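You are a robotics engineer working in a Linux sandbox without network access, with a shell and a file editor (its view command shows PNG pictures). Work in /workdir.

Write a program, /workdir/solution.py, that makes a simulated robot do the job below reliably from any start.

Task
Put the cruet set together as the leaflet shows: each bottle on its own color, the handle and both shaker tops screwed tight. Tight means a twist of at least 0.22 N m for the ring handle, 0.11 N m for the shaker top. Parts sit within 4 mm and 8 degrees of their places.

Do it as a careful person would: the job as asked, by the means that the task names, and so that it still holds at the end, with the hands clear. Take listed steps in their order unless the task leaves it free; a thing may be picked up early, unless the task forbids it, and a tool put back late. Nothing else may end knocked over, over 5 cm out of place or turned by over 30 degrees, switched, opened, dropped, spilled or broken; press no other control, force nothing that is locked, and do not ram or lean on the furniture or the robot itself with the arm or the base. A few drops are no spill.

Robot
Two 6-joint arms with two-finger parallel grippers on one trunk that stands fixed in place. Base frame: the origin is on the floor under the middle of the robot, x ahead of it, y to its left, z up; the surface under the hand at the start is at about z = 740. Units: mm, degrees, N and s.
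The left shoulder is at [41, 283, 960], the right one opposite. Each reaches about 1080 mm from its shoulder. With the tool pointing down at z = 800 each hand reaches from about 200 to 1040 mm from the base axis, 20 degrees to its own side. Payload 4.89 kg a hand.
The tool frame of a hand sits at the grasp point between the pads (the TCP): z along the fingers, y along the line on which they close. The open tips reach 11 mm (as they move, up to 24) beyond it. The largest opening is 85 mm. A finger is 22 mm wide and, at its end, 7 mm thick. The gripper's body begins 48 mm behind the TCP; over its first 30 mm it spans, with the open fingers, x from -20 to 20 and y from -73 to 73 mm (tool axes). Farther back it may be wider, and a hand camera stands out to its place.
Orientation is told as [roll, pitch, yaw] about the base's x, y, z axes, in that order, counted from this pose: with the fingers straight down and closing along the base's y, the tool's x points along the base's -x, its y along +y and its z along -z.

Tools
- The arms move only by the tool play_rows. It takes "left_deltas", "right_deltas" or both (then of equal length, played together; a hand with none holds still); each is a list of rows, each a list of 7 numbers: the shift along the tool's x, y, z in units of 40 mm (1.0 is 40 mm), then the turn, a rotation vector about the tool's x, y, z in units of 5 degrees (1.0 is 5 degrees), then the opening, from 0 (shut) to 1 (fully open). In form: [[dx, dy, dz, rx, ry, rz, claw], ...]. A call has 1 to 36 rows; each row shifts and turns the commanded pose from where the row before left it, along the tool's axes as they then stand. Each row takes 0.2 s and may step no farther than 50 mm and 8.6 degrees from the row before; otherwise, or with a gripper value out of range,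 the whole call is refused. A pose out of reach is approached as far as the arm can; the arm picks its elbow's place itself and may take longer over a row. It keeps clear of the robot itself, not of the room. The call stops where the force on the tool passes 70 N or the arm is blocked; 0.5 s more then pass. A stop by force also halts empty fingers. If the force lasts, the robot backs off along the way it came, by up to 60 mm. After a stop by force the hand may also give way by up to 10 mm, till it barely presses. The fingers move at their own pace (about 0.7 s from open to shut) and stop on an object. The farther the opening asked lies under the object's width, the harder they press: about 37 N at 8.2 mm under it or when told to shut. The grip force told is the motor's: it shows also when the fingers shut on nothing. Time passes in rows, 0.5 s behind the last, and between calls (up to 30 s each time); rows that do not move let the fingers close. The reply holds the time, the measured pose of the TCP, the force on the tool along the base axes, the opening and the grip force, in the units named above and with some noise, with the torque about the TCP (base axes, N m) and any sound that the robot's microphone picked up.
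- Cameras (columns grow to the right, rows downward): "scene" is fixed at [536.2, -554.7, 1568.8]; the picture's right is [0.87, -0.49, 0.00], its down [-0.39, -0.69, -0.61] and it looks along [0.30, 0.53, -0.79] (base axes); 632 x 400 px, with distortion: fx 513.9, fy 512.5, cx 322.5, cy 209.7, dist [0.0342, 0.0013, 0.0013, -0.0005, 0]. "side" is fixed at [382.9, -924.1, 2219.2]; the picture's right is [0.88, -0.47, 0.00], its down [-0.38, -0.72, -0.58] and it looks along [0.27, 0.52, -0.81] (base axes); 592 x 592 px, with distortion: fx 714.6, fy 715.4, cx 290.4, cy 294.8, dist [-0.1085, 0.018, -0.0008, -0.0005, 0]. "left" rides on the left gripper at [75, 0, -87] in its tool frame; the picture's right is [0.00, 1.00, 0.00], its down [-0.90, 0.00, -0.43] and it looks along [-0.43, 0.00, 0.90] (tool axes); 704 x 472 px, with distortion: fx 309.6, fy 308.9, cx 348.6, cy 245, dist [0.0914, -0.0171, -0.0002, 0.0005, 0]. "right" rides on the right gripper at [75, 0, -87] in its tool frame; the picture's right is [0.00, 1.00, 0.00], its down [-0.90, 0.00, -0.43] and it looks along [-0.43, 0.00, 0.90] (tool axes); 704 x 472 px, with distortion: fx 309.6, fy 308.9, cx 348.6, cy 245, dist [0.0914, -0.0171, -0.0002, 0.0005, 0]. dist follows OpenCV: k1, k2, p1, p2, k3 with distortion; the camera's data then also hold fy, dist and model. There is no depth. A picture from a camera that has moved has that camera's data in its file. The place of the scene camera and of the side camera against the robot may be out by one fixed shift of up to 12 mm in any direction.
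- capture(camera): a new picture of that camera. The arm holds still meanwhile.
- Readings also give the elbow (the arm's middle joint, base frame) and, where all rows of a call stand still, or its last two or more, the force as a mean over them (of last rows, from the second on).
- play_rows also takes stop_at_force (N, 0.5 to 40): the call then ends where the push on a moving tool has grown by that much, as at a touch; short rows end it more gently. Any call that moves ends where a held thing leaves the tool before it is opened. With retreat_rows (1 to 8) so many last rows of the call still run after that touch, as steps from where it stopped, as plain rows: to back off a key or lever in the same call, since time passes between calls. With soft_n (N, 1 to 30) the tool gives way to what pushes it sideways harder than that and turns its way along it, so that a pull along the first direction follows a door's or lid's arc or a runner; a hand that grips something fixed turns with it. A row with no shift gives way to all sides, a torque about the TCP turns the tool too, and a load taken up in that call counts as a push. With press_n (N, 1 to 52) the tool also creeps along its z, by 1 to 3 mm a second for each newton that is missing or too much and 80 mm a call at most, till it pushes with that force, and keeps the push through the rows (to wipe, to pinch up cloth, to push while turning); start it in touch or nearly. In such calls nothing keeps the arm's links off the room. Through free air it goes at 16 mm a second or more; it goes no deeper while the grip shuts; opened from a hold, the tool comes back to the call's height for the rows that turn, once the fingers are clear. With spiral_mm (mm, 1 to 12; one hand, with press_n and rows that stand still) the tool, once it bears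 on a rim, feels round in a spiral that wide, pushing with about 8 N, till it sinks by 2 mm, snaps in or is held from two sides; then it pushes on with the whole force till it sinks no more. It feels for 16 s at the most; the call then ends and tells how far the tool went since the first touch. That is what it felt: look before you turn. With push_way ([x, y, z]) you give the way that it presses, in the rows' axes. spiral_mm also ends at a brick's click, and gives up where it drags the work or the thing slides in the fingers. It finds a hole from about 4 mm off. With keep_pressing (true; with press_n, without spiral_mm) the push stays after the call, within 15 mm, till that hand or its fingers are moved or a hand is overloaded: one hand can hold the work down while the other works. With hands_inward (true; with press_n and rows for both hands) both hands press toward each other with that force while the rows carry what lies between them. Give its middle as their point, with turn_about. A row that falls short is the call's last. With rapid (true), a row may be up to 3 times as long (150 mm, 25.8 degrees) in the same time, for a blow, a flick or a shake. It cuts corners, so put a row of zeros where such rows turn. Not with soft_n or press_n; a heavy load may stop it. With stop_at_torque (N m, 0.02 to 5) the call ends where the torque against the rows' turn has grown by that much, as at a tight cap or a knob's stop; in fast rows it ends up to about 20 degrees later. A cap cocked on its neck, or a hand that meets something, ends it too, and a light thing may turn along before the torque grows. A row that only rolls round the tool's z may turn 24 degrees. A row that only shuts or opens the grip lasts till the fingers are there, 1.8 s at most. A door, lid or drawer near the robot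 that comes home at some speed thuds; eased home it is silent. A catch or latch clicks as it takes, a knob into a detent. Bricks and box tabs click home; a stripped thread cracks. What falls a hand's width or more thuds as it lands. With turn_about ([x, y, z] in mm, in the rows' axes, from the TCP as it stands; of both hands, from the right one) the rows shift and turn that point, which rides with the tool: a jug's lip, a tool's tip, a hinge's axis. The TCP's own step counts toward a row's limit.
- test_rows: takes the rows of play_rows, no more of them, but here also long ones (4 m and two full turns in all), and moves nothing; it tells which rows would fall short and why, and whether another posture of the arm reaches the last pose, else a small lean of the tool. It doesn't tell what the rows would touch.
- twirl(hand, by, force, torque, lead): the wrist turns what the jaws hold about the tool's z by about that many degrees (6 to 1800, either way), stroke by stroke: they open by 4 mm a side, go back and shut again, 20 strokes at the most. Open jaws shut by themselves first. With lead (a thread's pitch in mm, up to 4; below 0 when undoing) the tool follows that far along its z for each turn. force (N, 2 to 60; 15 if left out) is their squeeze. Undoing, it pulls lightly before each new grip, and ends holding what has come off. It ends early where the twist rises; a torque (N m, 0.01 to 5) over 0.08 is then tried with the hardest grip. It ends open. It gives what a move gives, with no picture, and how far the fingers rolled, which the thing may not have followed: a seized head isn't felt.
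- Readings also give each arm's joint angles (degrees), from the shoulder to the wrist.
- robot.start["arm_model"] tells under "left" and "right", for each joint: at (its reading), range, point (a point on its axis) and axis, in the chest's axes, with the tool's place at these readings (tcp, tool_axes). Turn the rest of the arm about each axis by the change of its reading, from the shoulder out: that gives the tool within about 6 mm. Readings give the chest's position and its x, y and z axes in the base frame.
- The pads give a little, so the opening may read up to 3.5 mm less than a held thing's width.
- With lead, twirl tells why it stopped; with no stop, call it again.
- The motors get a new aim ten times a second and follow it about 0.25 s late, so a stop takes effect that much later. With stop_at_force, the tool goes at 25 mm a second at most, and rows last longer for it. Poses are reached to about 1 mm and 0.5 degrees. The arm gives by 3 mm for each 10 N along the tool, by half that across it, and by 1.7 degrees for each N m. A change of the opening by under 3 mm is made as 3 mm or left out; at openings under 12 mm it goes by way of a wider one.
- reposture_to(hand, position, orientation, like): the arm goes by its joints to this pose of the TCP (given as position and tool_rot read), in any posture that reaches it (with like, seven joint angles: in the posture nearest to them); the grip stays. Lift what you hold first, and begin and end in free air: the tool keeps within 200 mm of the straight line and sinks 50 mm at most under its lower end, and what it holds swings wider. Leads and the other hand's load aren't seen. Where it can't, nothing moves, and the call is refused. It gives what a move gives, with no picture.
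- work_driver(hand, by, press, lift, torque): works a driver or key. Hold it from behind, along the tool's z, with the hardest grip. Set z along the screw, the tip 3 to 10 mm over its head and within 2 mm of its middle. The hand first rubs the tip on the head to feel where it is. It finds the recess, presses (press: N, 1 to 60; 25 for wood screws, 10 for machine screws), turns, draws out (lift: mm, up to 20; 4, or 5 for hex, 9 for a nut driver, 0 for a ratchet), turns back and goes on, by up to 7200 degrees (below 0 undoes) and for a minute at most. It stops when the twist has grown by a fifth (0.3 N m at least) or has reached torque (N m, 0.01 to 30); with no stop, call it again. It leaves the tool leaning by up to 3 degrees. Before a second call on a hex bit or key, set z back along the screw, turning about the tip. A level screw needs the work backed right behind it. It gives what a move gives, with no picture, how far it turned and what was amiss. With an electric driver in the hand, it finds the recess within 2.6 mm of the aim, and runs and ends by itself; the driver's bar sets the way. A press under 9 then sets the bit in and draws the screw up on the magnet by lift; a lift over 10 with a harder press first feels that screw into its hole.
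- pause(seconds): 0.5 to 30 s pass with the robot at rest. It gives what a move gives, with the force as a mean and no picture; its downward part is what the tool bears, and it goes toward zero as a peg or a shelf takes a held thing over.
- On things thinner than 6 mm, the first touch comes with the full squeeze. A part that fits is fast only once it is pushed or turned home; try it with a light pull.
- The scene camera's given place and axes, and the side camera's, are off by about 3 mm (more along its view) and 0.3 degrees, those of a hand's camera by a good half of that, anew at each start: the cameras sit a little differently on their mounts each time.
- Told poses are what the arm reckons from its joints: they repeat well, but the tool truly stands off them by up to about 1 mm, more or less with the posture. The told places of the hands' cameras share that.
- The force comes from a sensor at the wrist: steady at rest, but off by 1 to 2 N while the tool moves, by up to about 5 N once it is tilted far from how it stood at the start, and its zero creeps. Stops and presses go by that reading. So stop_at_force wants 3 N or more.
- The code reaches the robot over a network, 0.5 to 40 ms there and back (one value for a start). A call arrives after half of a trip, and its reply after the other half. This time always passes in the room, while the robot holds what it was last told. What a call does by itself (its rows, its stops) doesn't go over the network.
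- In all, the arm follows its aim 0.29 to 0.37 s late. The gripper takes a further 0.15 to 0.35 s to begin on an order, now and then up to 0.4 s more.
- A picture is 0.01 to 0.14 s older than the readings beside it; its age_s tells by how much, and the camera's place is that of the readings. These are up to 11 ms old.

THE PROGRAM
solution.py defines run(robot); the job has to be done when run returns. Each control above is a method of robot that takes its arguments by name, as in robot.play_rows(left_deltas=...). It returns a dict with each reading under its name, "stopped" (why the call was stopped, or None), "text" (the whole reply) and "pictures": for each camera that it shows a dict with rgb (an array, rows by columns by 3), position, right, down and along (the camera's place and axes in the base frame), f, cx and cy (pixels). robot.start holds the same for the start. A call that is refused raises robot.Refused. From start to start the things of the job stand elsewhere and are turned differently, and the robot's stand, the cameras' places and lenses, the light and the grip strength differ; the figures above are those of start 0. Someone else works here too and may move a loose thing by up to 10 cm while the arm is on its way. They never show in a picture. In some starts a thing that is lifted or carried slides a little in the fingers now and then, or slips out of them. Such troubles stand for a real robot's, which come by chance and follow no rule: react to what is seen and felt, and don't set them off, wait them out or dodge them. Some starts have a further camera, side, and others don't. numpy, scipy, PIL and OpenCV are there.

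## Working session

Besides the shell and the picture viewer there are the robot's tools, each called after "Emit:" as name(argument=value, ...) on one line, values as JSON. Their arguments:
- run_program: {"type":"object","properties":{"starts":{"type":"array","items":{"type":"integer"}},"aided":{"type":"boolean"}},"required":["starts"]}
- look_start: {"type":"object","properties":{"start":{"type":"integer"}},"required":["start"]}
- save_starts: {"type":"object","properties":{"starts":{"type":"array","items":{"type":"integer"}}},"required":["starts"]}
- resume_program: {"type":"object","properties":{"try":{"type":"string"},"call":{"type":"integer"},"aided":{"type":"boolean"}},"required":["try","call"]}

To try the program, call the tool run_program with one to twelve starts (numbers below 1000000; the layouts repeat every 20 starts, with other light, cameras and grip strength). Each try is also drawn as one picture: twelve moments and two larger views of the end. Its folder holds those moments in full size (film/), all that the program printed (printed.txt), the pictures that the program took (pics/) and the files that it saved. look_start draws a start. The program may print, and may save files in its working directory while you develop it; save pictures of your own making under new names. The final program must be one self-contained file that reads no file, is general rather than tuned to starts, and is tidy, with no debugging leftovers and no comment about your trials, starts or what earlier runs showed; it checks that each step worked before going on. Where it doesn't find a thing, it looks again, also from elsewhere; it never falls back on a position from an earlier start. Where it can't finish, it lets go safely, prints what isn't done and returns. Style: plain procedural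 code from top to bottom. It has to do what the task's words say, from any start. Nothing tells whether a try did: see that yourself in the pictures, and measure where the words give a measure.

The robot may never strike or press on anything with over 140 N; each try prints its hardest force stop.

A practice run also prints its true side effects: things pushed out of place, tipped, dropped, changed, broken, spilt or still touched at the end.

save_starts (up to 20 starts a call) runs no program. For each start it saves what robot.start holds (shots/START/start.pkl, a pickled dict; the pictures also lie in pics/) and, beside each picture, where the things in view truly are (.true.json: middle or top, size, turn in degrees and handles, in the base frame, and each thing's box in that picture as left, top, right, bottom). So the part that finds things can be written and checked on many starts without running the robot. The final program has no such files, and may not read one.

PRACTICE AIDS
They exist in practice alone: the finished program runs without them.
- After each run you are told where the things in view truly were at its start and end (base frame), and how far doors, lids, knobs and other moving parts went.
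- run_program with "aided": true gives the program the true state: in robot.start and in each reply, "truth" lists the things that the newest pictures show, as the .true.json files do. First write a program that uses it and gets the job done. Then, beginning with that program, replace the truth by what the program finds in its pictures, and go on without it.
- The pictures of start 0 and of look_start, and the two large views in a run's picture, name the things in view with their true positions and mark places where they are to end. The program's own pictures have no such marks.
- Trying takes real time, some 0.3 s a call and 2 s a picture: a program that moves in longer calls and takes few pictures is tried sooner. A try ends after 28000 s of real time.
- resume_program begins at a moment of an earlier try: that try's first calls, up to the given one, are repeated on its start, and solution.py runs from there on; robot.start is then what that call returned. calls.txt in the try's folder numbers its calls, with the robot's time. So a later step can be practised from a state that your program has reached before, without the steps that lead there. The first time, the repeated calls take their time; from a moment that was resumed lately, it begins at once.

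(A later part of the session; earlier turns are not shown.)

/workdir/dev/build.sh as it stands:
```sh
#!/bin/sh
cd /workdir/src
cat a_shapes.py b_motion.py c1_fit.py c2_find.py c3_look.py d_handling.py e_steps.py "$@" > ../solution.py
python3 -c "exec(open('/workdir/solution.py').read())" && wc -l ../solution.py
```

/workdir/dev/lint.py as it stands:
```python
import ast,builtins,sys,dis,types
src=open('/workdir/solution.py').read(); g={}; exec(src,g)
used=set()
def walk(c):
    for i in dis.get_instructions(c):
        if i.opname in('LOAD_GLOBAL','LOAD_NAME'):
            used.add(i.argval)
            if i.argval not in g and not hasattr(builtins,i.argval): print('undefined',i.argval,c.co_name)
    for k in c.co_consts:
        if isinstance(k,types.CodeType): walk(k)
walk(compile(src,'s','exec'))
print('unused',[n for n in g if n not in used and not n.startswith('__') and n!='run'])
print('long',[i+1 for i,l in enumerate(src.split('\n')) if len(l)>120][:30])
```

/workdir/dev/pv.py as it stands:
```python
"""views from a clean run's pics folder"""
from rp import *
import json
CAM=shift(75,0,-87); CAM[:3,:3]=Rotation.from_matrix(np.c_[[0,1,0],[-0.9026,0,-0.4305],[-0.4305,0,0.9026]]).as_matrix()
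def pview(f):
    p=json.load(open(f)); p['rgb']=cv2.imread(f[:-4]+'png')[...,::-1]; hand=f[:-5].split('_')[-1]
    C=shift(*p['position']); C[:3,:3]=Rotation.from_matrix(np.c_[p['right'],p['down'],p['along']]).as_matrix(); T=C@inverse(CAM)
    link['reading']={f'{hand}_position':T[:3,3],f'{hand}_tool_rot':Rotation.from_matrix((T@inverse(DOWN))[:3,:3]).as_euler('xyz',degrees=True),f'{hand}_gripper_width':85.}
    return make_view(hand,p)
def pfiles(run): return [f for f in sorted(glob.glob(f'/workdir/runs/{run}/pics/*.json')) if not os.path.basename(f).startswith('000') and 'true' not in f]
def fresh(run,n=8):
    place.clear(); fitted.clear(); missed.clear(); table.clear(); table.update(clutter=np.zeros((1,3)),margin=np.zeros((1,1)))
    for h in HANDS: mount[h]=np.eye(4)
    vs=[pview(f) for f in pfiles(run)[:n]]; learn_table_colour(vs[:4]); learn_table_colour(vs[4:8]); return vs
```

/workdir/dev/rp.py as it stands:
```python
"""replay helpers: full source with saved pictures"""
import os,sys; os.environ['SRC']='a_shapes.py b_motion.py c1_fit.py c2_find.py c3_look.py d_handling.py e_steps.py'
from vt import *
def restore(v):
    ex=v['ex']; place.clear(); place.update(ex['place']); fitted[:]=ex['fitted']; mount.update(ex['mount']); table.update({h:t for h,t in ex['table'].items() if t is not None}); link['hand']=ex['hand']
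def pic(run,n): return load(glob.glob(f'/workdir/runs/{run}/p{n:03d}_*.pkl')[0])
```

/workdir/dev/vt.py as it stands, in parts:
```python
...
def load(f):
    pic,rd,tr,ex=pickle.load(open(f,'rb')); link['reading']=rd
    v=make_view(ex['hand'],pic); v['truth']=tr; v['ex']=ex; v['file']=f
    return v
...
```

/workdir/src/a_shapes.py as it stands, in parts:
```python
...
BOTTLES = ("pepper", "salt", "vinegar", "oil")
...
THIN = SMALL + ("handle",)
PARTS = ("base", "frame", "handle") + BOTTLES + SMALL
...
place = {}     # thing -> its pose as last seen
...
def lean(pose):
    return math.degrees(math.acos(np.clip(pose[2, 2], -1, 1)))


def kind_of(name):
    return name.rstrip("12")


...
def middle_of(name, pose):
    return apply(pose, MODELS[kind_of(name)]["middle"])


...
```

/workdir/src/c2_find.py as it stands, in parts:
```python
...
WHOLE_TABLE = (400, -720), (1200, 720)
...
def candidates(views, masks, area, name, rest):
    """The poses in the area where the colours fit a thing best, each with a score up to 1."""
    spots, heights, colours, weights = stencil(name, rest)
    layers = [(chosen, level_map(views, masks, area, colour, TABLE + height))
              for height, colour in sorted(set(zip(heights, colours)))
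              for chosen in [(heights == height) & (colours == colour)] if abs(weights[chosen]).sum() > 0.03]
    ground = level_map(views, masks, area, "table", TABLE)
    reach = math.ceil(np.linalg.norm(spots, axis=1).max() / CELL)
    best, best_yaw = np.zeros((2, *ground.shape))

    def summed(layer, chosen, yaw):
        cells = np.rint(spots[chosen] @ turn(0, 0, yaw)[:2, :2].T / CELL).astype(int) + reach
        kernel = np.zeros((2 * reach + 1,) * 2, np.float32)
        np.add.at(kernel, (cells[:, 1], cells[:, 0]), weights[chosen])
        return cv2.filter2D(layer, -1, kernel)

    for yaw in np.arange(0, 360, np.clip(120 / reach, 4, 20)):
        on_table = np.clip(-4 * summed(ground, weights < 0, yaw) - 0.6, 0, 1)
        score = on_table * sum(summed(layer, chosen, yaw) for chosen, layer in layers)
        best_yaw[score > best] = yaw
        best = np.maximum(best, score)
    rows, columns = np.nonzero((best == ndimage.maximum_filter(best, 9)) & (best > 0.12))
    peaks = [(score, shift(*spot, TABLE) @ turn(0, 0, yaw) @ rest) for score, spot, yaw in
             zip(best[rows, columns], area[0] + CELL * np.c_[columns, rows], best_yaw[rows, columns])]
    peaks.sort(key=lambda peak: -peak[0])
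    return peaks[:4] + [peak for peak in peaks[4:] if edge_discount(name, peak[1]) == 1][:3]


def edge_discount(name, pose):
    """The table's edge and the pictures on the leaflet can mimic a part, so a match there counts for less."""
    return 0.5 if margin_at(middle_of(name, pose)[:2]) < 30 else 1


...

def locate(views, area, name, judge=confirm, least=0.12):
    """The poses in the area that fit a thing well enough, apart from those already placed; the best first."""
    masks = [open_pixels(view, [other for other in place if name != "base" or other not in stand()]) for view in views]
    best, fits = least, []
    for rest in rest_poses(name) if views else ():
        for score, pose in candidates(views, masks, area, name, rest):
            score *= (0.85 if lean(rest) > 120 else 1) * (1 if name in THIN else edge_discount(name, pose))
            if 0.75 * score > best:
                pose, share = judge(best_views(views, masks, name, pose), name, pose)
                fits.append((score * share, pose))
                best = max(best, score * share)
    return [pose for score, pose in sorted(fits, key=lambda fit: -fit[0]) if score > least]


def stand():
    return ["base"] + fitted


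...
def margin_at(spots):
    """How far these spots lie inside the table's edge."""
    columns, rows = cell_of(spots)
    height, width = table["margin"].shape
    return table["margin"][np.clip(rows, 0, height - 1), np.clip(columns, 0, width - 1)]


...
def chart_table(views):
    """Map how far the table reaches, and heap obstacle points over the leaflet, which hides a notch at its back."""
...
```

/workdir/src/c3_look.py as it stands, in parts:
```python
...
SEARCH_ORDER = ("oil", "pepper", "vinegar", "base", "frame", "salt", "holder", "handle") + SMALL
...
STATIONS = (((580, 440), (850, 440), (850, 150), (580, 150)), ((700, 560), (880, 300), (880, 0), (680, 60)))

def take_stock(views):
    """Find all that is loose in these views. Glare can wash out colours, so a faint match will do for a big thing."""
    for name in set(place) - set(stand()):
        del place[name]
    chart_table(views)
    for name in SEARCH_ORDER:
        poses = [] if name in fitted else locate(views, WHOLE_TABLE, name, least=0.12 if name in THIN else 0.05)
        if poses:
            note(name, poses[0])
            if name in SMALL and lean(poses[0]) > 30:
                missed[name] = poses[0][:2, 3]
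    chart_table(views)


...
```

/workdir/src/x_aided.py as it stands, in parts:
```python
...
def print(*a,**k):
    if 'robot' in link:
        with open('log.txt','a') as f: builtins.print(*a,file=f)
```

```bash
cd /workdir; cat src/a_shapes.py | head -60; cat src/d_handling.py; cat src/e_steps.py
```

```text
"""Assemble the cruet set: base, frame, ring handle, bottles, shaker tops, stoppers.

Lengths are mm, angles degrees, forces N, twists N m. A pose is a 4 x 4 matrix.
A part's own frame has its origin in the middle of its foot and z along its axis.
"""
import math
from itertools import product

import cv2
import numpy as np
from scipy import ndimage
from scipy.spatial import cKDTree
from scipy.spatial.transform import Rotation

TABLE = 740.0
HANDS = {"left": 1, "right": -1}
BOTTLES = ("pepper", "salt", "vinegar", "oil")
SMALL = ("top1", "top2", "stopper1", "stopper2")
THIN = SMALL + ("handle",)
PARTS = ("base", "frame", "handle") + BOTTLES + SMALL
POCKETS = {"pepper": (34, -34), "salt": (-34, -34), "vinegar": (34, 34), "oil": (-34, 34)}
COLOURS = {"pepper": "blue", "salt": "white", "vinegar": "red", "oil": "green"}
HEIGHTS = {"pepper": 78, "salt": 78, "vinegar": 100, "oil": 100}
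SQUARE_ON = (0, 90, 180, 270)
POCKET_FLOOR, FRAME_SEAT, POST_TOP, HANDLE_SEAT, PIN_TOP, CORK = 12, 50, 67, 71, 84, 14

link = {}      # the robot and its latest reading
aim = {}       # hand -> commanded pose of its tool
claw = {}      # hand -> commanded opening
place = {}     # thing -> its pose as last seen
fitted = []    # parts that sit in the stand
missed = {}    # part -> where it was when it went missing
table = {"clutter": np.zeros((1, 3)), "margin": np.zeros((1, 1))}     # its colour, its extent, other things on it


# ---------------------------------------------------------------- poses

def shift(x, y, z):
    pose = np.eye(4)
    pose[:3, 3] = x, y, z
    return pose


def turn(x, y, z):
    pose = np.eye(4)
    pose[:3, :3] = Rotation.from_rotvec([x, y, z], degrees=True).as_matrix()
    return pose


def inverse(pose):
    return np.linalg.inv(pose)


def apply(pose, points):
    return points @ pose[:3, :3].T + pose[:3, 3]


def unit(v):
    return v / np.maximum(np.linalg.norm(v, axis=-1, keepdims=True), 1e-9)



# ---------------------------------------------------------------- picking up and putting down

# A grip: its height on the part, the lowest height for the finger tips, how far the tips may pass the gripped
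# point, the part's width there, and the directions in which the jaws may close. A part is fitted by its first grip.
ANY_WAY = range(0, 360, 15)
LOW_GRIPS = [(34, 1.5, 13, 36, SQUARE_ON), (14, 1.5, 13, 36, SQUARE_ON)]
GRIPS = {"base": [(61, 51.5, 9.5, 10.2, SQUARE_ON)],
         "frame": [(14, 5.5, 8.5, 25, ANY_WAY)],
         "handle": [(70, 50, 20, 8, (0, 180)), (11, 1.5, 9, 24, ANY_WAY)],
         **dict.fromkeys(("pepper", "salt"), [(57, 46, 11, 36, SQUARE_ON)] + LOW_GRIPS),
         **dict.fromkeys(("vinegar", "oil"), [(69, 56, 13, 36, SQUARE_ON)] + LOW_GRIPS),
         "top": [(12, 1.5, 6, 29, ANY_WAY)],
         "stopper": [(30, 16, 7.4, 21, ANY_WAY)]}
STAND_OFF, PUSH = 85, 60


def grip_depth(pose, pad, lowest, width):
    """How far the tips can pass the gripped point, given in the pose of the pads on the part."""
    tool = pose @ pad
    floor = pose[2, 3] + lowest if lean(pose) < 30 else TABLE + 1.5
    if tool[2, 2] > -0.6:
        return -1
    return (tool[2, 3] - floor - 11 * abs(tool[2, 0]) - (width / 2 + 7) * abs(tool[2, 1])) / -tool[2, 2]


def strain(hand, tool):
    """A cost for slanted, far or wound-up poses."""
    far = np.linalg.norm(tool[:2, 3] - shoulder_of(hand)[:2])
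    return 0.12 * (180 - lean(tool)) + 0.004 * far + 0.006 * abs(spin_of(hand, tool))


def crowding(hand, tool, width, points):
    """A cost for coming close to other things on the way in or out along the fingers."""
    least = min(room(hand, tool @ shift(0, 0, -back), width, points) for back in (0, 25, 50))
    if least < 2 or table_room(tool, width) < 0:
        return math.inf
    return max(0, 14 - least) ** 2 / 12


def plan_grasp(name, goals, pose=None, grip=None, square=False, sweep=0):
    """The best way to take a part from its pose to one of the goals, or None.

    With square, the fingers lie along its axis; with sweep, they can roll that far either way at the goal."""
    pose = place[name] if pose is None else pose
    height, lowest, deepest, width, ways = grip or GRIPS[kind_of(name)][name == "handle" and lean(pose) > 30]
    in_stand = goals[0][2, 3] > TABLE + 10 and lean(goals[0]) < 10
    floors = TABLE, goals[0][2, 3] + max(lowest, height - deepest) - 3 if in_stand else TABLE
    points = obstacles(name)
    near = [np.r_[points[:1], points[(np.linalg.norm(points[:, :2] - at[:2, 3], axis=1) < 420)
                                     & (points[:, 2] > floor)]] for at, floor in zip((pose, goals[0]), floors)]
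    options = []
    for way in ways:
        axes = shift(0, 0, height) @ turn(0, 0, way)
        for slant in (0,) if square else range(-136, 137, 8):
            for aside in (0, -6, 6) if name in BOTTLES and abs(slant) < 10 else (0,):
                pad = axes @ turn(0, slant, 0) @ DOWN @ shift(aside, 0, 0)
                depth = min(grip_depth(pose, pad, lowest, width), deepest)
                for hand in HANDS:
                    tool = pose @ pad @ shift(0, 0, depth - tip_reach(width))
                    if depth > 0.5 and reachable(hand, tool, tool @ shift(0, 0, -STAND_OFF), shift(0, 0, 30) @ tool):
                        cost = strain(hand, tool) + 0.1 * abs(aside) + (hand != link["hand"])
                        options.append((cost, hand, axes, pad, depth, tool))
    best = {"cost": math.inf}
    for cost, hand, axes, pad, depth, tool in sorted(options, key=lambda option: option[0]):
        if cost + 2 > best["cost"]:
            break
        squeeze, margin = min((crowding(hand, tool, width + m, near[0]) + (20 - m) / 3, m) for m in (20, 10))
        for goal in goals:
            reach = min(depth, grip_depth(goal, pad, lowest, width))
            hold = pad @ shift(0, 0, reach - tip_reach(width))
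            end = goal @ hold
            total = cost + squeeze + strain(hand, end) + max(0, 3 - reach)
            ends = [end @ turn(0, 0, sweep), end @ turn(0, 0, -sweep)] if sweep else [end]
            above = shift(0, 0, 100 if in_stand else 60) @ end, end @ shift(0, 0, -STAND_OFF)
            if reach > 0.5 and total < best["cost"] and reachable(hand, *ends, *above):
                total += max(crowding(hand, end, width + 8, near[1]) for end in ends)
                if total < best["cost"]:
                    best = {"cost": total, "hand": hand, "name": name, "hold": hold, "axes": axes, "goal": goal,
                            "width": width, "open": width + margin}
    return best if "hand" in best else None


def holding(grasp):
    return abs(reading(grasp["hand"], "gripper_width") - grasp["width"] + 0.8) < 3.5 and claw[grasp["hand"]] == 0


def take_hold(grasp):
    """From in front of a part, go in along the fingers and shut them on it. True if it is held."""
    hand, tool = grasp["hand"], place[grasp["name"]] @ grasp["hold"]
    settle(hand, tool @ shift(0, 0, 30 - STAND_OFF))
    if move(hand, tool, stride=10, stop_at_force=8):
        return False
    settle(hand, tool)
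    jaws(hand, 0)
    return holding(grasp)


def approach(grasp):
    """Bring the open hand in front of a part. False if it was stopped on the way."""
    hand = grasp["hand"]
    use(hand)
    link["hand"], claw[hand] = hand, grasp["open"]
    return not travel(hand, place[grasp["name"]] @ grasp["hold"] @ shift(0, 0, -STAND_OFF))


def pick_up(grasp):
    """Look at the part from close by, grip it and lift it. False if that didn't work."""
    hand, name = grasp["hand"], grasp["name"]
    expected = place[name]
    if not (approach(grasp) and look_at(hand, name)):
        return False
    seen = place[name]
    if gap(expected, seen) > 6 or angle(expected, seen) > 8 or not reachable(hand, seen @ grasp["hold"]):
        return False
    if take_hold(grasp) and not rise(hand, 22, stride=8) and holding(grasp):
        return True
    let_go(hand, grasp["open"])
    lose(name, place[name][:3, 3])
    return False


def let_go(hand, width):
    """Open the jaws and draw back along the fingers."""
    jaws(hand, width)
    move(hand, raised(hand, aim[hand] @ shift(0, 0, -STAND_OFF), 0), stride=20)


def carry(grasp, above):
    """Bring the held part over its goal. False if it was lost or stopped on the way."""
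    hand, name = grasp["hand"], grasp["name"]
    stopped = travel(hand, shift(0, 0, above) @ grasp["goal"] @ grasp["hold"], (name, inverse(grasp["hold"])))
    return not stopped and holding(grasp)


def touch_down(grasp, goal, above, force):
    """Lower the part till it touches, aiming it exactly at this height above a goal. Returns how high it ends."""
    hand, tool = grasp["hand"], goal @ grasp["hold"]
    near = shift(0, 0, above) @ tool
    if not (move(hand, near, stride=5, stop_at_force=8) or settle(hand, near)):
        move(hand, shift(0, 0, -20) @ tool, stride=4, stop_at_force=force)
    return measured(hand)[2, 3] - tool[2, 3]


def put_down(grasp):
    """Set the held part on the table at its goal, or elsewhere if something is in the way there."""
    hand, name, done = grasp["hand"], grasp["name"], False
    for attempt in range(3):
        if attempt:
            table["clutter"] = np.r_[table["clutter"], [[*grasp["goal"][:2, 3], TABLE + 10]]]
            rise(hand, 30)
            aim_at_table(grasp)
        if holding(grasp) and carry(grasp, 35):
            look_in_hand(snap(hand), grasp)
            done = touch_down(grasp, grasp["goal"], 14, 8 if name == "base" else 3) < 6 and holding(grasp)
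        if done or not holding(grasp):
            break
    if done:
        note(name, grasp["goal"])
    else:
        lose(name, aim[hand][:3, 3])
    let_go(hand, grasp["width"] + 14)
    return done


def aim_at_table(grasp):
    """Change the goal to a free spot near the hand."""
    spot = free_spot(grasp["name"], {grasp["hand"]: 720}, aim[grasp["hand"]][:2, 3])
    goal = grasp["goal"].copy()
    goal[:2, 3] = spot
    goal[2, 3] += TABLE - cloud_of(grasp["name"], goal)[:, 2].min()
    grasp["goal"] = goal


def free_spot(name, within, near):
    """A place on the table for a part, with room round it, that the hands in within reach from straight above."""
    spots = np.mgrid[540:860:10.0, -480:481:10.0].reshape(2, -1).T
    points = obstacles(name)
    size = np.linalg.norm(MODELS[kind_of(name)]["cloud"][:, :2], axis=1).max()
    space = cKDTree(points[:, :2]).query(spots)[0] - size
    tall = cKDTree(points[(points[:, 2] > TABLE + 45) | (points[:, 2] == 0), :2]).query(spots)[0] - size
    away = {hand: np.linalg.norm(spots - shoulder_of(hand)[:2], axis=1) for hand in HANDS}
    far = np.max([away[hand] - reach for hand, reach in within.items()], axis=0)
    margin = margin_at(spots)
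    barred = (space < 8) | (margin < size + 15) | (np.minimum(*away.values()) > 780)
    cost = (np.linalg.norm(spots - near, axis=1) / 100 + np.maximum(0, far) / 10 + np.maximum(0, 105 - margin) / 8
            + np.maximum(0, 45 - space) / 4 + np.maximum(0, 85 - tall) / 15 + 100 * barred)
    return spots[np.argmin(cost)]


def spot_goals(name, hand, rest):
    spot = free_spot(name, {hand: 780, nearest_hands(place["base"][:2, 3])[0]: 720}, place[name][:2, 3])
    return [shift(*spot, TABLE) @ turn(0, 0, yaw) @ rest for yaw in range(0, 360, 30)]


def plan_setting_out(name):
    """A grasp that stands a part up within easy reach, or else lays it there so that it can be stood up next."""
    rests, rolls = rest_poses(name), range(0, 360, 30) if lean(place[name]) > 120 else [0]
    for grip in GRIPS[name] if name in BOTTLES else [None]:
        for hand in nearest_hands(place[name][:2, 3]):
            standing = spot_goals(name, hand, rests[0])
            grasp = plan_grasp(name, standing, grip=grip)
            if not grasp and rests[1:]:
                lying = [goal @ turn(0, 0, roll) for goal in spot_goals(name, hand, rests[1])
                         if plan_grasp(name, standing, goal) for roll in rolls]
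                grasp = lying and plan_grasp(name, lying, grip=grip)
            if grasp:
                return grasp
    return None


def plan_push(name):
    """A hand, its tool's pose just behind a part, and the shift by which it pushes the part toward more room."""
    points, cloud = obstacles(name), cloud_of(name, place[name])
    tree, middle, headings = cKDTree(points[:, :2]), cloud.mean(axis=0), []
    for yaw in range(0, 360, 10):
        way = turn(0, 0, yaw)[:3, 0]
        spaces = [tree.query((cloud + length * way)[:, :2])[0].min() for length in np.linspace(0, PUSH, 6)]
        if min(spaces) > min(spaces[0], 6) - 2 and margin_at((middle + PUSH * way)[:2]) > 70:
            in_line = np.linalg.norm(np.cross(cloud - middle, way)[:, 2:], axis=1) < 10
            headings.append((spaces[-1], yaw, way, ((cloud[in_line] - middle) @ way).min()))
    for _, yaw, way, back in sorted(headings, key=lambda heading: -heading[0]):
        options = []
        for hand, backward, sideways, spin in product(HANDS, (0, 20, 40), (0, -20, 20, -40, 40), (0, 180)):
            tool = turn(0, 0, yaw) @ turn(sideways, -backward, 0) @ DOWN @ turn(0, 0, spin)
            tool[:3, 3] = middle + (back - 17) * way - tip_reach(0) * tool[:3, 2]
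            tool[2, 3] += 3 - table_room(tool, 0)
            path = [shift(*length * way) @ tool for length in np.linspace(0, PUSH + 6, 4)]
            if reachable(hand, *path, *(pose @ shift(0, 0, -STAND_OFF) for pose in path)):
                if room(hand, tool, 0, cloud) > 3:
                    cost = strain(hand, tool) + max(crowding(hand, pose, 0, points) for pose in path)
                    options.append((cost, hand, tool, (PUSH + 6) * way))
        best = min(options, key=lambda option: option[0], default=[math.inf])
        if best[0] < math.inf:
            return best[1:]
    return None


def push_clear(name):
    """With the shut finger tips, push a part away from what keeps the fingers from getting round it."""
    plan, spot = plan_push(name), place[name][:3, 3]
    if plan:
        hand, tool, way = plan
        use(hand)
        link["hand"], claw[hand], spot = hand, 0.0, spot + way
        travel(hand, tool @ shift(0, 0, -STAND_OFF))
        settle(hand, tool @ shift(0, 0, 30 - STAND_OFF))
        if not move(hand, tool, stride=10, stop_at_force=8):
            move(hand, shift(*way) @ tool, stride=5, stop_at_force=8)
        move(hand, shift(*-0.08 * way) @ aim[hand] @ shift(0, 0, -STAND_OFF), stride=15)
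    lose(name, spot)
    return plan is not None


def set_out(name):
    """Bring a part a step nearer to standing free and within easy reach. False if there is no way to.

    The two ends of a lying top look much alike, so it is looked at afresh once it has been moved."""
    grasp, unsure = plan_setting_out(name), kind_of(name) == "top" and 30 < lean(place[name]) < 150
    if grasp and pick_up(grasp) and put_down(grasp) and unsure:
        lose(name, place[name][:3, 3])
    return bool(grasp) or push_clear(name)


# ---------------------------------------------------------------- putting a part in its seat

# kind: height over the seat for looking, height just over the rim, height under which it has gone in,
# the push that ends the way down, and the step by which it feels about for the opening
ENTRIES = {"frame": (48, 40, 2.5, 6, 0.7), "handle": (40, 19, 8, 4, 0.8),
           **dict.fromkeys(BOTTLES, (66, 48, 2.2, 7, 1.2)),
           "top": (55, 18, 8, 4, 1.2), "stopper": (55, 20, 7, 4, 0.7)}
HANDLE_TWIST, TOP_TWIST = 0.22, 0.11


def seat_of(name, on):
    """Where a part belongs; on names the bottle that a top or stopper goes on."""
    seat = place["base"].copy()
    if on:
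        seat[:3, 3] = apply(place[on], np.array([0, 0, HEIGHTS[on] - (CORK if "stopper" in name else 12)]))
    elif name in BOTTLES:
        frame = place["frame"] @ shift(0, 0, -FRAME_SEAT)
        frame = min((frame @ turn(0, 0, yaw) for yaw in SQUARE_ON), key=lambda pose: angle(pose, seat))
        seat = blend(link["hand"], seat, frame, 0.5) @ shift(*POCKETS[name], POCKET_FLOOR)
    else:
        seat = seat @ shift(0, 0, FRAME_SEAT if name == "frame" else HANDLE_SEAT)
    return seat


def plan_fitting(name, on):
    """A grasp that takes a standing part straight to its seat, or None."""
    if lean(place[name]) > 30:
        return None
    seat, kind = seat_of(name, on), kind_of(name)
    x, y, _ = apply(inverse(seat), place["base"][:3, 3])
    yaws = SQUARE_ON if name in BOTTLES + ("frame",) else np.add(ANY_WAY, math.degrees(math.atan2(y, x)))
    return plan_grasp(name, [seat @ turn(0, 0, yaw) for yaw in yaws],
                      square=kind in ("handle", "top", "stopper"), sweep=20 if kind == "top" else 0)


def take_aim(grasp, on):
    """From over the seat, see both the part in the fingers and the seat. False if the stand isn't there."""
    view, before = snap(grasp["hand"]), seat_of(grasp["name"], on)
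    look_in_hand(view, grasp)
    if not look_at_stand(view, on):
        lose("base", place["base"][:3, 3])
        return False
    grasp["goal"] = seat_of(grasp["name"], on) @ inverse(before) @ grasp["goal"]
    return True


def sinks(hand):
    """Whether a firmer push takes the held part further down, as it does a cork in the neck but not on the rim."""
    before = measured(hand)[2, 3]
    rise(hand, -18, stride=2, stop_at_force=14)
    return measured(hand)[2, 3] < before - 1


def insert(grasp, on):
    """Lower the part into its seat. While it lands on the rim, lift it, look again and try a little aside.

    False if it won't go in, or if it is seen or felt to have slid so far in the fingers that it needs a new grip."""
    hand, hold = grasp["hand"], grasp["hold"]
    look, rim, entered, force, step = ENTRIES[kind_of(grasp["name"])]
    twists = (2, -2) if grasp["name"] in BOTTLES else ()
    rounds = [[(0, 0, 0)], [(0, 0, 0)] + [(0, 0, yaw) for yaw in twists]]
    rounds += [[(r * step * math.cos(a), r * step * math.sin(a), 0) for a in np.arange(6 * r) * np.pi / (3 * r)]
               for r in (1, 2)]
    if not carry(grasp, look):
        return False
    for offsets in rounds:
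        if not take_aim(grasp, on) or gap(hold, grasp["hold"]) > 5 or lean(hold @ inverse(grasp["hold"])) > 3.5:
            return False
        for x, y, yaw in offsets:
            goal = grasp["goal"] @ shift(x, y, 0) @ turn(0, 0, yaw)
            height = touch_down(grasp, goal, rim, force)
            if not (holding(grasp) and -6 < height < rim):
                return False
            if height < entered or (kind_of(grasp["name"]) == "stopper" and sinks(hand)):
                grasp["goal"] = goal
                return True
            rise(hand, rim - height, stride=8)
        rise(hand, look - rim, stride=15)
    return False


def twist_of(hand):
    """The twist that the tool exerts, clockwise from above."""
    play(hand, [aim[hand]] * 2)
    return -float(measured(hand)[:3, 2] @ reading(hand, "torque"))


def roll(hand, degrees, pitch=0.0, **options):
    """Turn the tool about its own axis, clockwise from above, and follow a thread's pitch."""
    count = math.ceil(abs(degrees) / (6 if options else 20))
    step = turn(0, 0, degrees / count) @ shift(0, 0, pitch * degrees / count / 360)
    return play(hand, [aim[hand] @ np.linalg.matrix_power(step, i + 1) for i in range(count)], **options)


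def centre_grip(grasp, opening):
    """If the part has slid in the fingers, grip it anew with the tool upright on the thread's axis."""
    hand = grasp["hand"]
    tool = tool_pose(hand, np.r_[grasp["goal"][:2, 3], aim[hand][2, 3]], DOWN[:3, 2], spin_of(hand, aim[hand]))
    if gap(tool, aim[hand]) > 1 or angle(tool, aim[hand]) > 1:
        jaws(hand, opening)
        settle(hand, tool)
        jaws(hand, 0)


def screw(grasp, stroke, last, opening, pitch, needed):
    """Screw the held part down in strokes that end at the wrist angle last. True once it bears the needed twist.

    It runs down quickly till the twist rises, and is then tightened in small steps with a margin."""
    hand, strokes, twists = grasp["hand"], math.ceil(360 * (7 / pitch + 1) / stroke), []
    idle = twist_of(hand)
    while strokes and holding(grasp):
        left = spin_of(hand, aim[hand]) - last
        if left < 2.5:
            jaws(hand, opening)
            roll(hand, -stroke)
            jaws(hand, 0)
            strokes -= 1
        elif not twists:
            twists = [0.0] if roll(hand, left, pitch, stop_at_torque=0.08) else []
        else:
            roll(hand, 2.5)
            twists.append(twist_of(hand) - idle)
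            if twists[-1] > 1.3 * needed + 0.1 or (len(twists) > 28 and np.median(twists) > 1.3 * needed):
                return True
            if len(twists) > 6 and max(twists[-6:]) < 0.09:
                twists = []
    return False


def tighten_handle(grasp):
    """Screw the ring handle tight, half a turn at a time."""
    centre_grip(grasp, 60)
    return screw(grasp, 180, -90, 60, 1, HANDLE_TWIST)


def tighten_top(grasp, on):
    """Screw a top tight, in strokes as long as the things round it allow."""
    hand, opening = grasp["hand"], grasp["width"] + 8
    centre_grip(grasp, opening)
    points, tool, free = obstacles(grasp["name"], on), shift(0, 0, -4) @ aim[hand], []
    for way in (1, -1):
        rolled = [tool @ turn(0, 0, way * degrees) for degrees in range(15, 46, 3)]
        clear = [reachable(hand, pose) and room(hand, pose, opening, points) > 3.5 for pose in rolled]
        free.append(12 + 3 * np.cumprod(clear).sum())
    return screw(grasp, sum(free), spin_of(hand, tool) - free[0], opening, 2, TOP_TWIST)


def press_stopper(grasp):
    """Let go of the stopper in the neck and press it home with the shut finger tips."""
    hand, dome = grasp["hand"], grasp["goal"] @ grasp["hold"]
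    jaws(hand, grasp["width"] + 8)
    dome[:3, 3] = apply(grasp["goal"], np.array([0, 0, 41 + tip_reach(0)]))
    move(hand, shift(0, 0, 18) @ dome, stride=15)
    jaws(hand, 0)
    move(hand, shift(0, 0, -20) @ dome, stride=2, stop_at_force=38)
    if measured(hand)[2, 3] > dome[2, 3] + 1.5:
        play(hand, [aim[hand]] * 10, press_n=50)
    height = measured(hand)[2, 3] - dome[2, 3]
    rise(hand, 20)
    return abs(height) < 3


def fasten(grasp, on):
    """Screw or press a seated part home, if it is of a kind that needs it. True if it is fast."""
    kind = kind_of(grasp["name"])
    if kind == "handle":
        return tighten_handle(grasp)
    if kind == "top":
        return tighten_top(grasp, on)
    if kind == "stopper":
        return press_stopper(grasp)
    return True


def sits(hand, name, on, least):
    """See whether a part that was let go is in its seat; if it doesn't show, look again with the wrist turned."""
    for _ in range(2):
        view = snap(hand)
        if look_at_stand(view, on):
            pose, share = refine([view], name, place[name], [0.8, 0.8, 1, 0.7, 0.7, 2])
            if share > least and gap(pose, seat_of(name, on)) < 4 and lean(pose) < 8:
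                place[name] = shift(*(pose - place[name])[:2, 3], 0) @ place[name] if on else pose
                return True
        spin = spin_of(hand, aim[hand])
        tool = tool_pose(hand, aim[hand][:3, 3], DOWN[:3, 2], spin - 90 * np.sign(spin))
        travel(hand, raised(hand, tool, TABLE + 200))
    return False


def frame_askew():
    return (turn_of(inverse(place["base"]) @ place["frame"])[2] + 45) % 90 - 45


def square_frame():
    """The frame has play on its post: turn it till its holes lie over the pockets, before the handle clamps it."""
    for _ in range(5):
        if not find("base"):
            return False
        grasp = abs(frame_askew()) > 1 and plan_grasp("frame", [place["frame"]], square=True)
        if not grasp:
            break
        hand = grasp["hand"]
        if approach(grasp) and look_at_stand(snap(hand)):
            if take_hold(grasp):
                roll(hand, frame_askew())
            let_go(hand, grasp["width"] + 8)
        if not look_at_stand(snap(hand)):
            lose("base", place["base"][:3, 3])
    return find("base") and abs(frame_askew()) < 2


def fit(name, on):
    """Take a part, put it in its seat and fasten it; begin again wherever it is moved, dropped or won't go in."""
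    for _ in range(14):
        if not (find("base") and find(name)):
            return False
        grasp = plan_fitting(name, on)
        if not grasp and not set_out(name):
            return False
        if grasp and pick_up(grasp):
            hand = grasp["hand"]
            if not insert(grasp, on):
                aim_at_table(grasp)
                if put_down(grasp):
                    lose(name, place[name][:3, 3])
                continue
            fast = fasten(grasp, on)
            yaw = turn_of(inverse(grasp["goal"]) @ measured(hand) @ inverse(grasp["hold"]))[2]
            place[name] = grasp["goal"] @ turn(0, 0, yaw)
            fitted.append(name)
            let_go(hand, grasp["width"] + 8)
            if sits(hand, name, on, SEEN["seated and felt" if fast else "seated"]):
                return square_frame() if name == "frame" else fast
            fitted.remove(name)
            lose(name, place[name][:3, 3])
    return False


# ---------------------------------------------------------------- the job

# The leaflet's steps in their order: the part, the bottle that it goes on, and the step in words.
STEPS = [("frame", None, "the frame on the post"),
         ("handle", None, "the ring handle screwed tight"),
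         ("pepper", None, "the pepper shaker on blue"),
         ("salt", None, "the salt shaker on white"),
         ("vinegar", None, "the vinegar cruet on red"),
         ("oil", None, "the oil cruet on green"),
         ("top1", "salt", "the salt shaker's top screwed tight"),
         ("top2", "pepper", "the pepper shaker's top screwed tight"),
         ("stopper1", "oil", "the stopper in the oil cruet"),
         ("stopper2", "vinegar", "the stopper in the vinegar cruet")]


def set_base():
    """Have the base where both hands reach it from straight above, with room round it."""
    spot = free_spot("base", dict.fromkeys(HANDS, 770), place["base"][:2, 3])
    if np.linalg.norm(spot - place["base"][:2, 3]) < 25:
        return True
    grasp = plan_grasp("base", [shift(*spot, TABLE) @ turn(0, 0, yaw) for yaw in ANY_WAY])
    return grasp is None or (pick_up(grasp) and put_down(grasp))


def prepare():
    """Find the parts, set out the base and measure both hands' cameras against it."""
    survey()
    for _ in range(5):
        if find("base") and set_base() and calibrate("left") and calibrate("right"):
            return True
    return False


def clear_away(hand):
    """Lower what the hand still holds till it rests, let go of it and park the hand."""
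    aim[hand] = measured(hand)
    width = reading(hand, "gripper_width")
    if claw[hand] == 0 and width > 3:
        rise(hand, TABLE - aim[hand][2, 3], stride=10, stop_at_force=5)
        let_go(hand, width + 10)
    park(hand)


def run(robot):
    link.update(robot=robot, reading=robot.start, hand="left")
    for hand in HANDS:
        aim[hand], claw[hand] = measured(hand), 85.0
    done = 0
    try:
        if prepare():
            for name, on, _ in STEPS:
                if not fit(name, on):
                    break
                done += 1
    except robot.Refused as refusal:
        print("The robot refused a call:", refusal)
    for hand in HANDS:
        clear_away(hand)
    if done == len(STEPS):
        print("The cruet set is together.")
    for _, _, words in STEPS[done:]:
        print("Not done:", words)
```

```bash
cd /workdir; python3 - <<'EOF'
def sub(path, old, new):
    s=open(path).read(); assert s.count(old)==1,(path,old); open(path,'w').write(s.replace(old,new))
sub('src/c2_find.py','''    """The poses in the area where the colours fit a thing best, each with a score up to 1."""''',
'''    """The poses in the area where the colours fit a thing best, each with a score up to 1.

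    The table's edge and the leaflet's pictures can mimic a part, so poses well inside the table are always kept."""''')
sub('src/c2_find.py','''    return peaks[:4] + [peak for peak in peaks[4:] if edge_discount(name, peak[1]) == 1][:3]


def edge_discount(name, pose):
    """The table's edge and the pictures on the leaflet can mimic a part, so a match there counts for less."""
    return 0.5 if margin_at(middle_of(name, pose)[:2]) < 30 else 1
''','''    inside = [k for k, (_, pose) in enumerate(peaks) if margin_at(middle_of(name, pose)[:2]) >= 30]
    return [peak for k, peak in enumerate(peaks) if k < 4 or k in inside[:4]]
''')
sub('src/c2_find.py','''def locate(views, area, name, judge=confirm, least=0.12):
    """The poses in the area that fit a thing well enough, apart from those already placed; the best first."""
''','''def locate(views, area, name, judge=confirm, least=0.12, doubt=1.0):
    """The poses in the area that fit a thing well enough, apart from those already placed; the best first.

    The score of a bottle on its side, or of the handle on end, is multiplied by doubt."""
''')
sub('src/c2_find.py','''        for score, pose in candidates(views, masks, area, name, rest):
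            score *= (0.85 if lean(rest) > 120 else 1) * (1 if name in THIN else edge_discount(name, pose))
''','''        unusual = lean(rest) < 30 if name == "handle" else lean(rest) > 30 and name in BOTTLES
        for score, pose in candidates(views, masks, area, name, rest):
            score *= doubt if unusual else 0.85 if lean(rest) > 120 else 1
''')
sub('src/c3_look.py','''def take_stock(views):
    """Find all that is loose in these views. Glare can wash out colours, so a faint match will do for a big thing."""
    for name in set(place) - set(stand()):
        del place[name]
    chart_table(views)
    for name in SEARCH_ORDER:
        poses = [] if name in fitted else locate(views, WHOLE_TABLE, name, least=0.12 if name in THIN else 0.05)
''','''def take_stock(views, last):
    """Find all that is loose. Glare can wash out colours, so at the last look a faint match does for a big thing."""
    for name in set(place) - set(stand()):
        del place[name]
    for name in SEARCH_ORDER:
        least = 0.05 if last and name not in THIN else 0.12
        poses = [] if name in fitted else locate(views, WHOLE_TABLE, name, least=least, doubt=0.5)
''')
sub('src/c3_look.py','''        take_stock(views)
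''','''        take_stock(views, last=stations is STATIONS[-1])
''')
EOF
dev/build.sh; python3 dev/lint.py; cd dev; cat > sv6.py <<'EOF'
"""the real take_stock over saved runs, both rounds"""
from pv import *
L=pickle.load(open('/workdir/dev/truths.pkl','rb'))
def check():
    bad=[]
    for n in SEARCH_ORDER:
        if n not in place: bad.append(('missing',n)); continue
        P=place[n]; d=min(np.linalg.norm(np.array(c)[:2]-(P[:2,3]+(41.5*P[:2,2] if n=='handle' else 0))) for m,c,y in L[lay] if m==kind_of(n))
        if d>6 or (lean(P)>30)!=(n=='handle'): bad.append(('off',n,round(d),round(lean(P))))
    return bad
for run in sys.argv[1:]:
    lay=int(run.split('start')[1])%20; vs=fresh(run); t=time.process_time(); take_stock(vs,False); out=[check()]
    if not all(map(known,PARTS)):
        more=[pview(f) for f in pfiles(run)[8:16]]
        at=np.array([v['tool'][:2,3] for v in more]); ok=np.abs(np.abs(at)-np.array(STATIONS[1]*2)).max()<15
        take_stock(vs+more*int(ok),True); out+=[bool(ok),check()]
    print(run,f"{time.process_time()-t:.0f}s",out,flush=True)
EOF
export OMP_NUM_THREADS=1
(python3 sv6.py 023_start103 036_start83 039_start142 > /tmp/a.out 2>&1 &  python3 sv6.py 036_start80 027_start116 038_start125 > /tmp/b.out 2>&1; wait); cat /tmp/a.out /tmp/b.out
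```

```text
1528 ../solution.py
unused []
long []
023_start103 29s [[]]
036_start83 56s [[('missing', 'salt')], False, []]
039_start142 60s [[('missing', 'pepper'), ('missing', 'salt')], False, []]
036_start80 58s [[('missing', 'handle')], False, [('missing', 'handle')]]
027_start116 56s [[('missing', 'pepper')], False, []]
038_start125 31s [[]]
```

```bash
cd /workdir/dev; export OMP_NUM_THREADS=1; python3 - <<'EOF'
from pv import *
for run in ('036_start80','039_start142','036_start83','027_start116'):
    vs=fresh(run); print(run,[tuple(np.round(pview(f)['tool'][:3,3]).astype(int).tolist()) for f in pfiles(run)[8:17]])
EOF
```

```text
036_start80 [(700, 560, 1020), (879, 300, 1019), (837, 21, 1019), (680, 60, 1019), (699, -560, 1019), (880, -300, 1019), (837, -23, 1018), (681, -61, 1019), (854, 30, 901)]
039_start142 [(700, 560, 1020), (880, 300, 1019), (836, 22, 1019), (679, 60, 1019), (700, -560, 1019), (880, -300, 1018), (837, -22, 1018), (680, -60, 1018), (662, 73, 889)]
036_start83 [(700, 560, 1020), (880, 300, 1019), (837, 22, 1019), (679, 60, 1019), (700, -561, 1019), (880, -300, 1019), (837, -22, 1019), (680, -61, 1018), (772, 66, 900)]
027_start116 [(700, 559, 1020), (879, 299, 1019), (837, 21, 1019), (680, 60, 1019), (700, -561, 1019), (880, -301, 1018), (837, -22, 1018), (680, -61, 1019), (656, 20, 900)]
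```

```bash
cd /workdir/dev; export OMP_NUM_THREADS=1; sed -i 's/\.max()<15/.max()<50/' sv6.py
(python3 sv6.py $(head -40 /tmp/all.txt) > /tmp/a.out 2>&1 &  python3 sv6.py $(tail -40 /tmp/all.txt) > /tmp/b.out 2>&1; wait); cat /tmp/a.out /tmp/b.out | grep -v '\[\[\]\]'
```

```text
Still running in the background as job /tmp/bash_jobs.1000/a1a6693537d2 (pid 12602).
```

```bash
cat /tmp/bash_jobs.1000/a1a6693537d2/stdout; wc -l /tmp/a.out /tmp/b.out
```

```text
023_start107 29s [[('missing', 'holder')]]
026_start78 28s [[('missing', 'holder')]]
027_start116 64s [[('missing', 'pepper')], True, []]
036_start80 62s [[('missing', 'handle')], True, []]
036_start83 66s [[('missing', 'salt')], True, []]
039_start142 67s [[('missing', 'pepper'), ('missing', 'salt')], True, []]
  40 /tmp/a.out
  40 /tmp/b.out
  80 total
```

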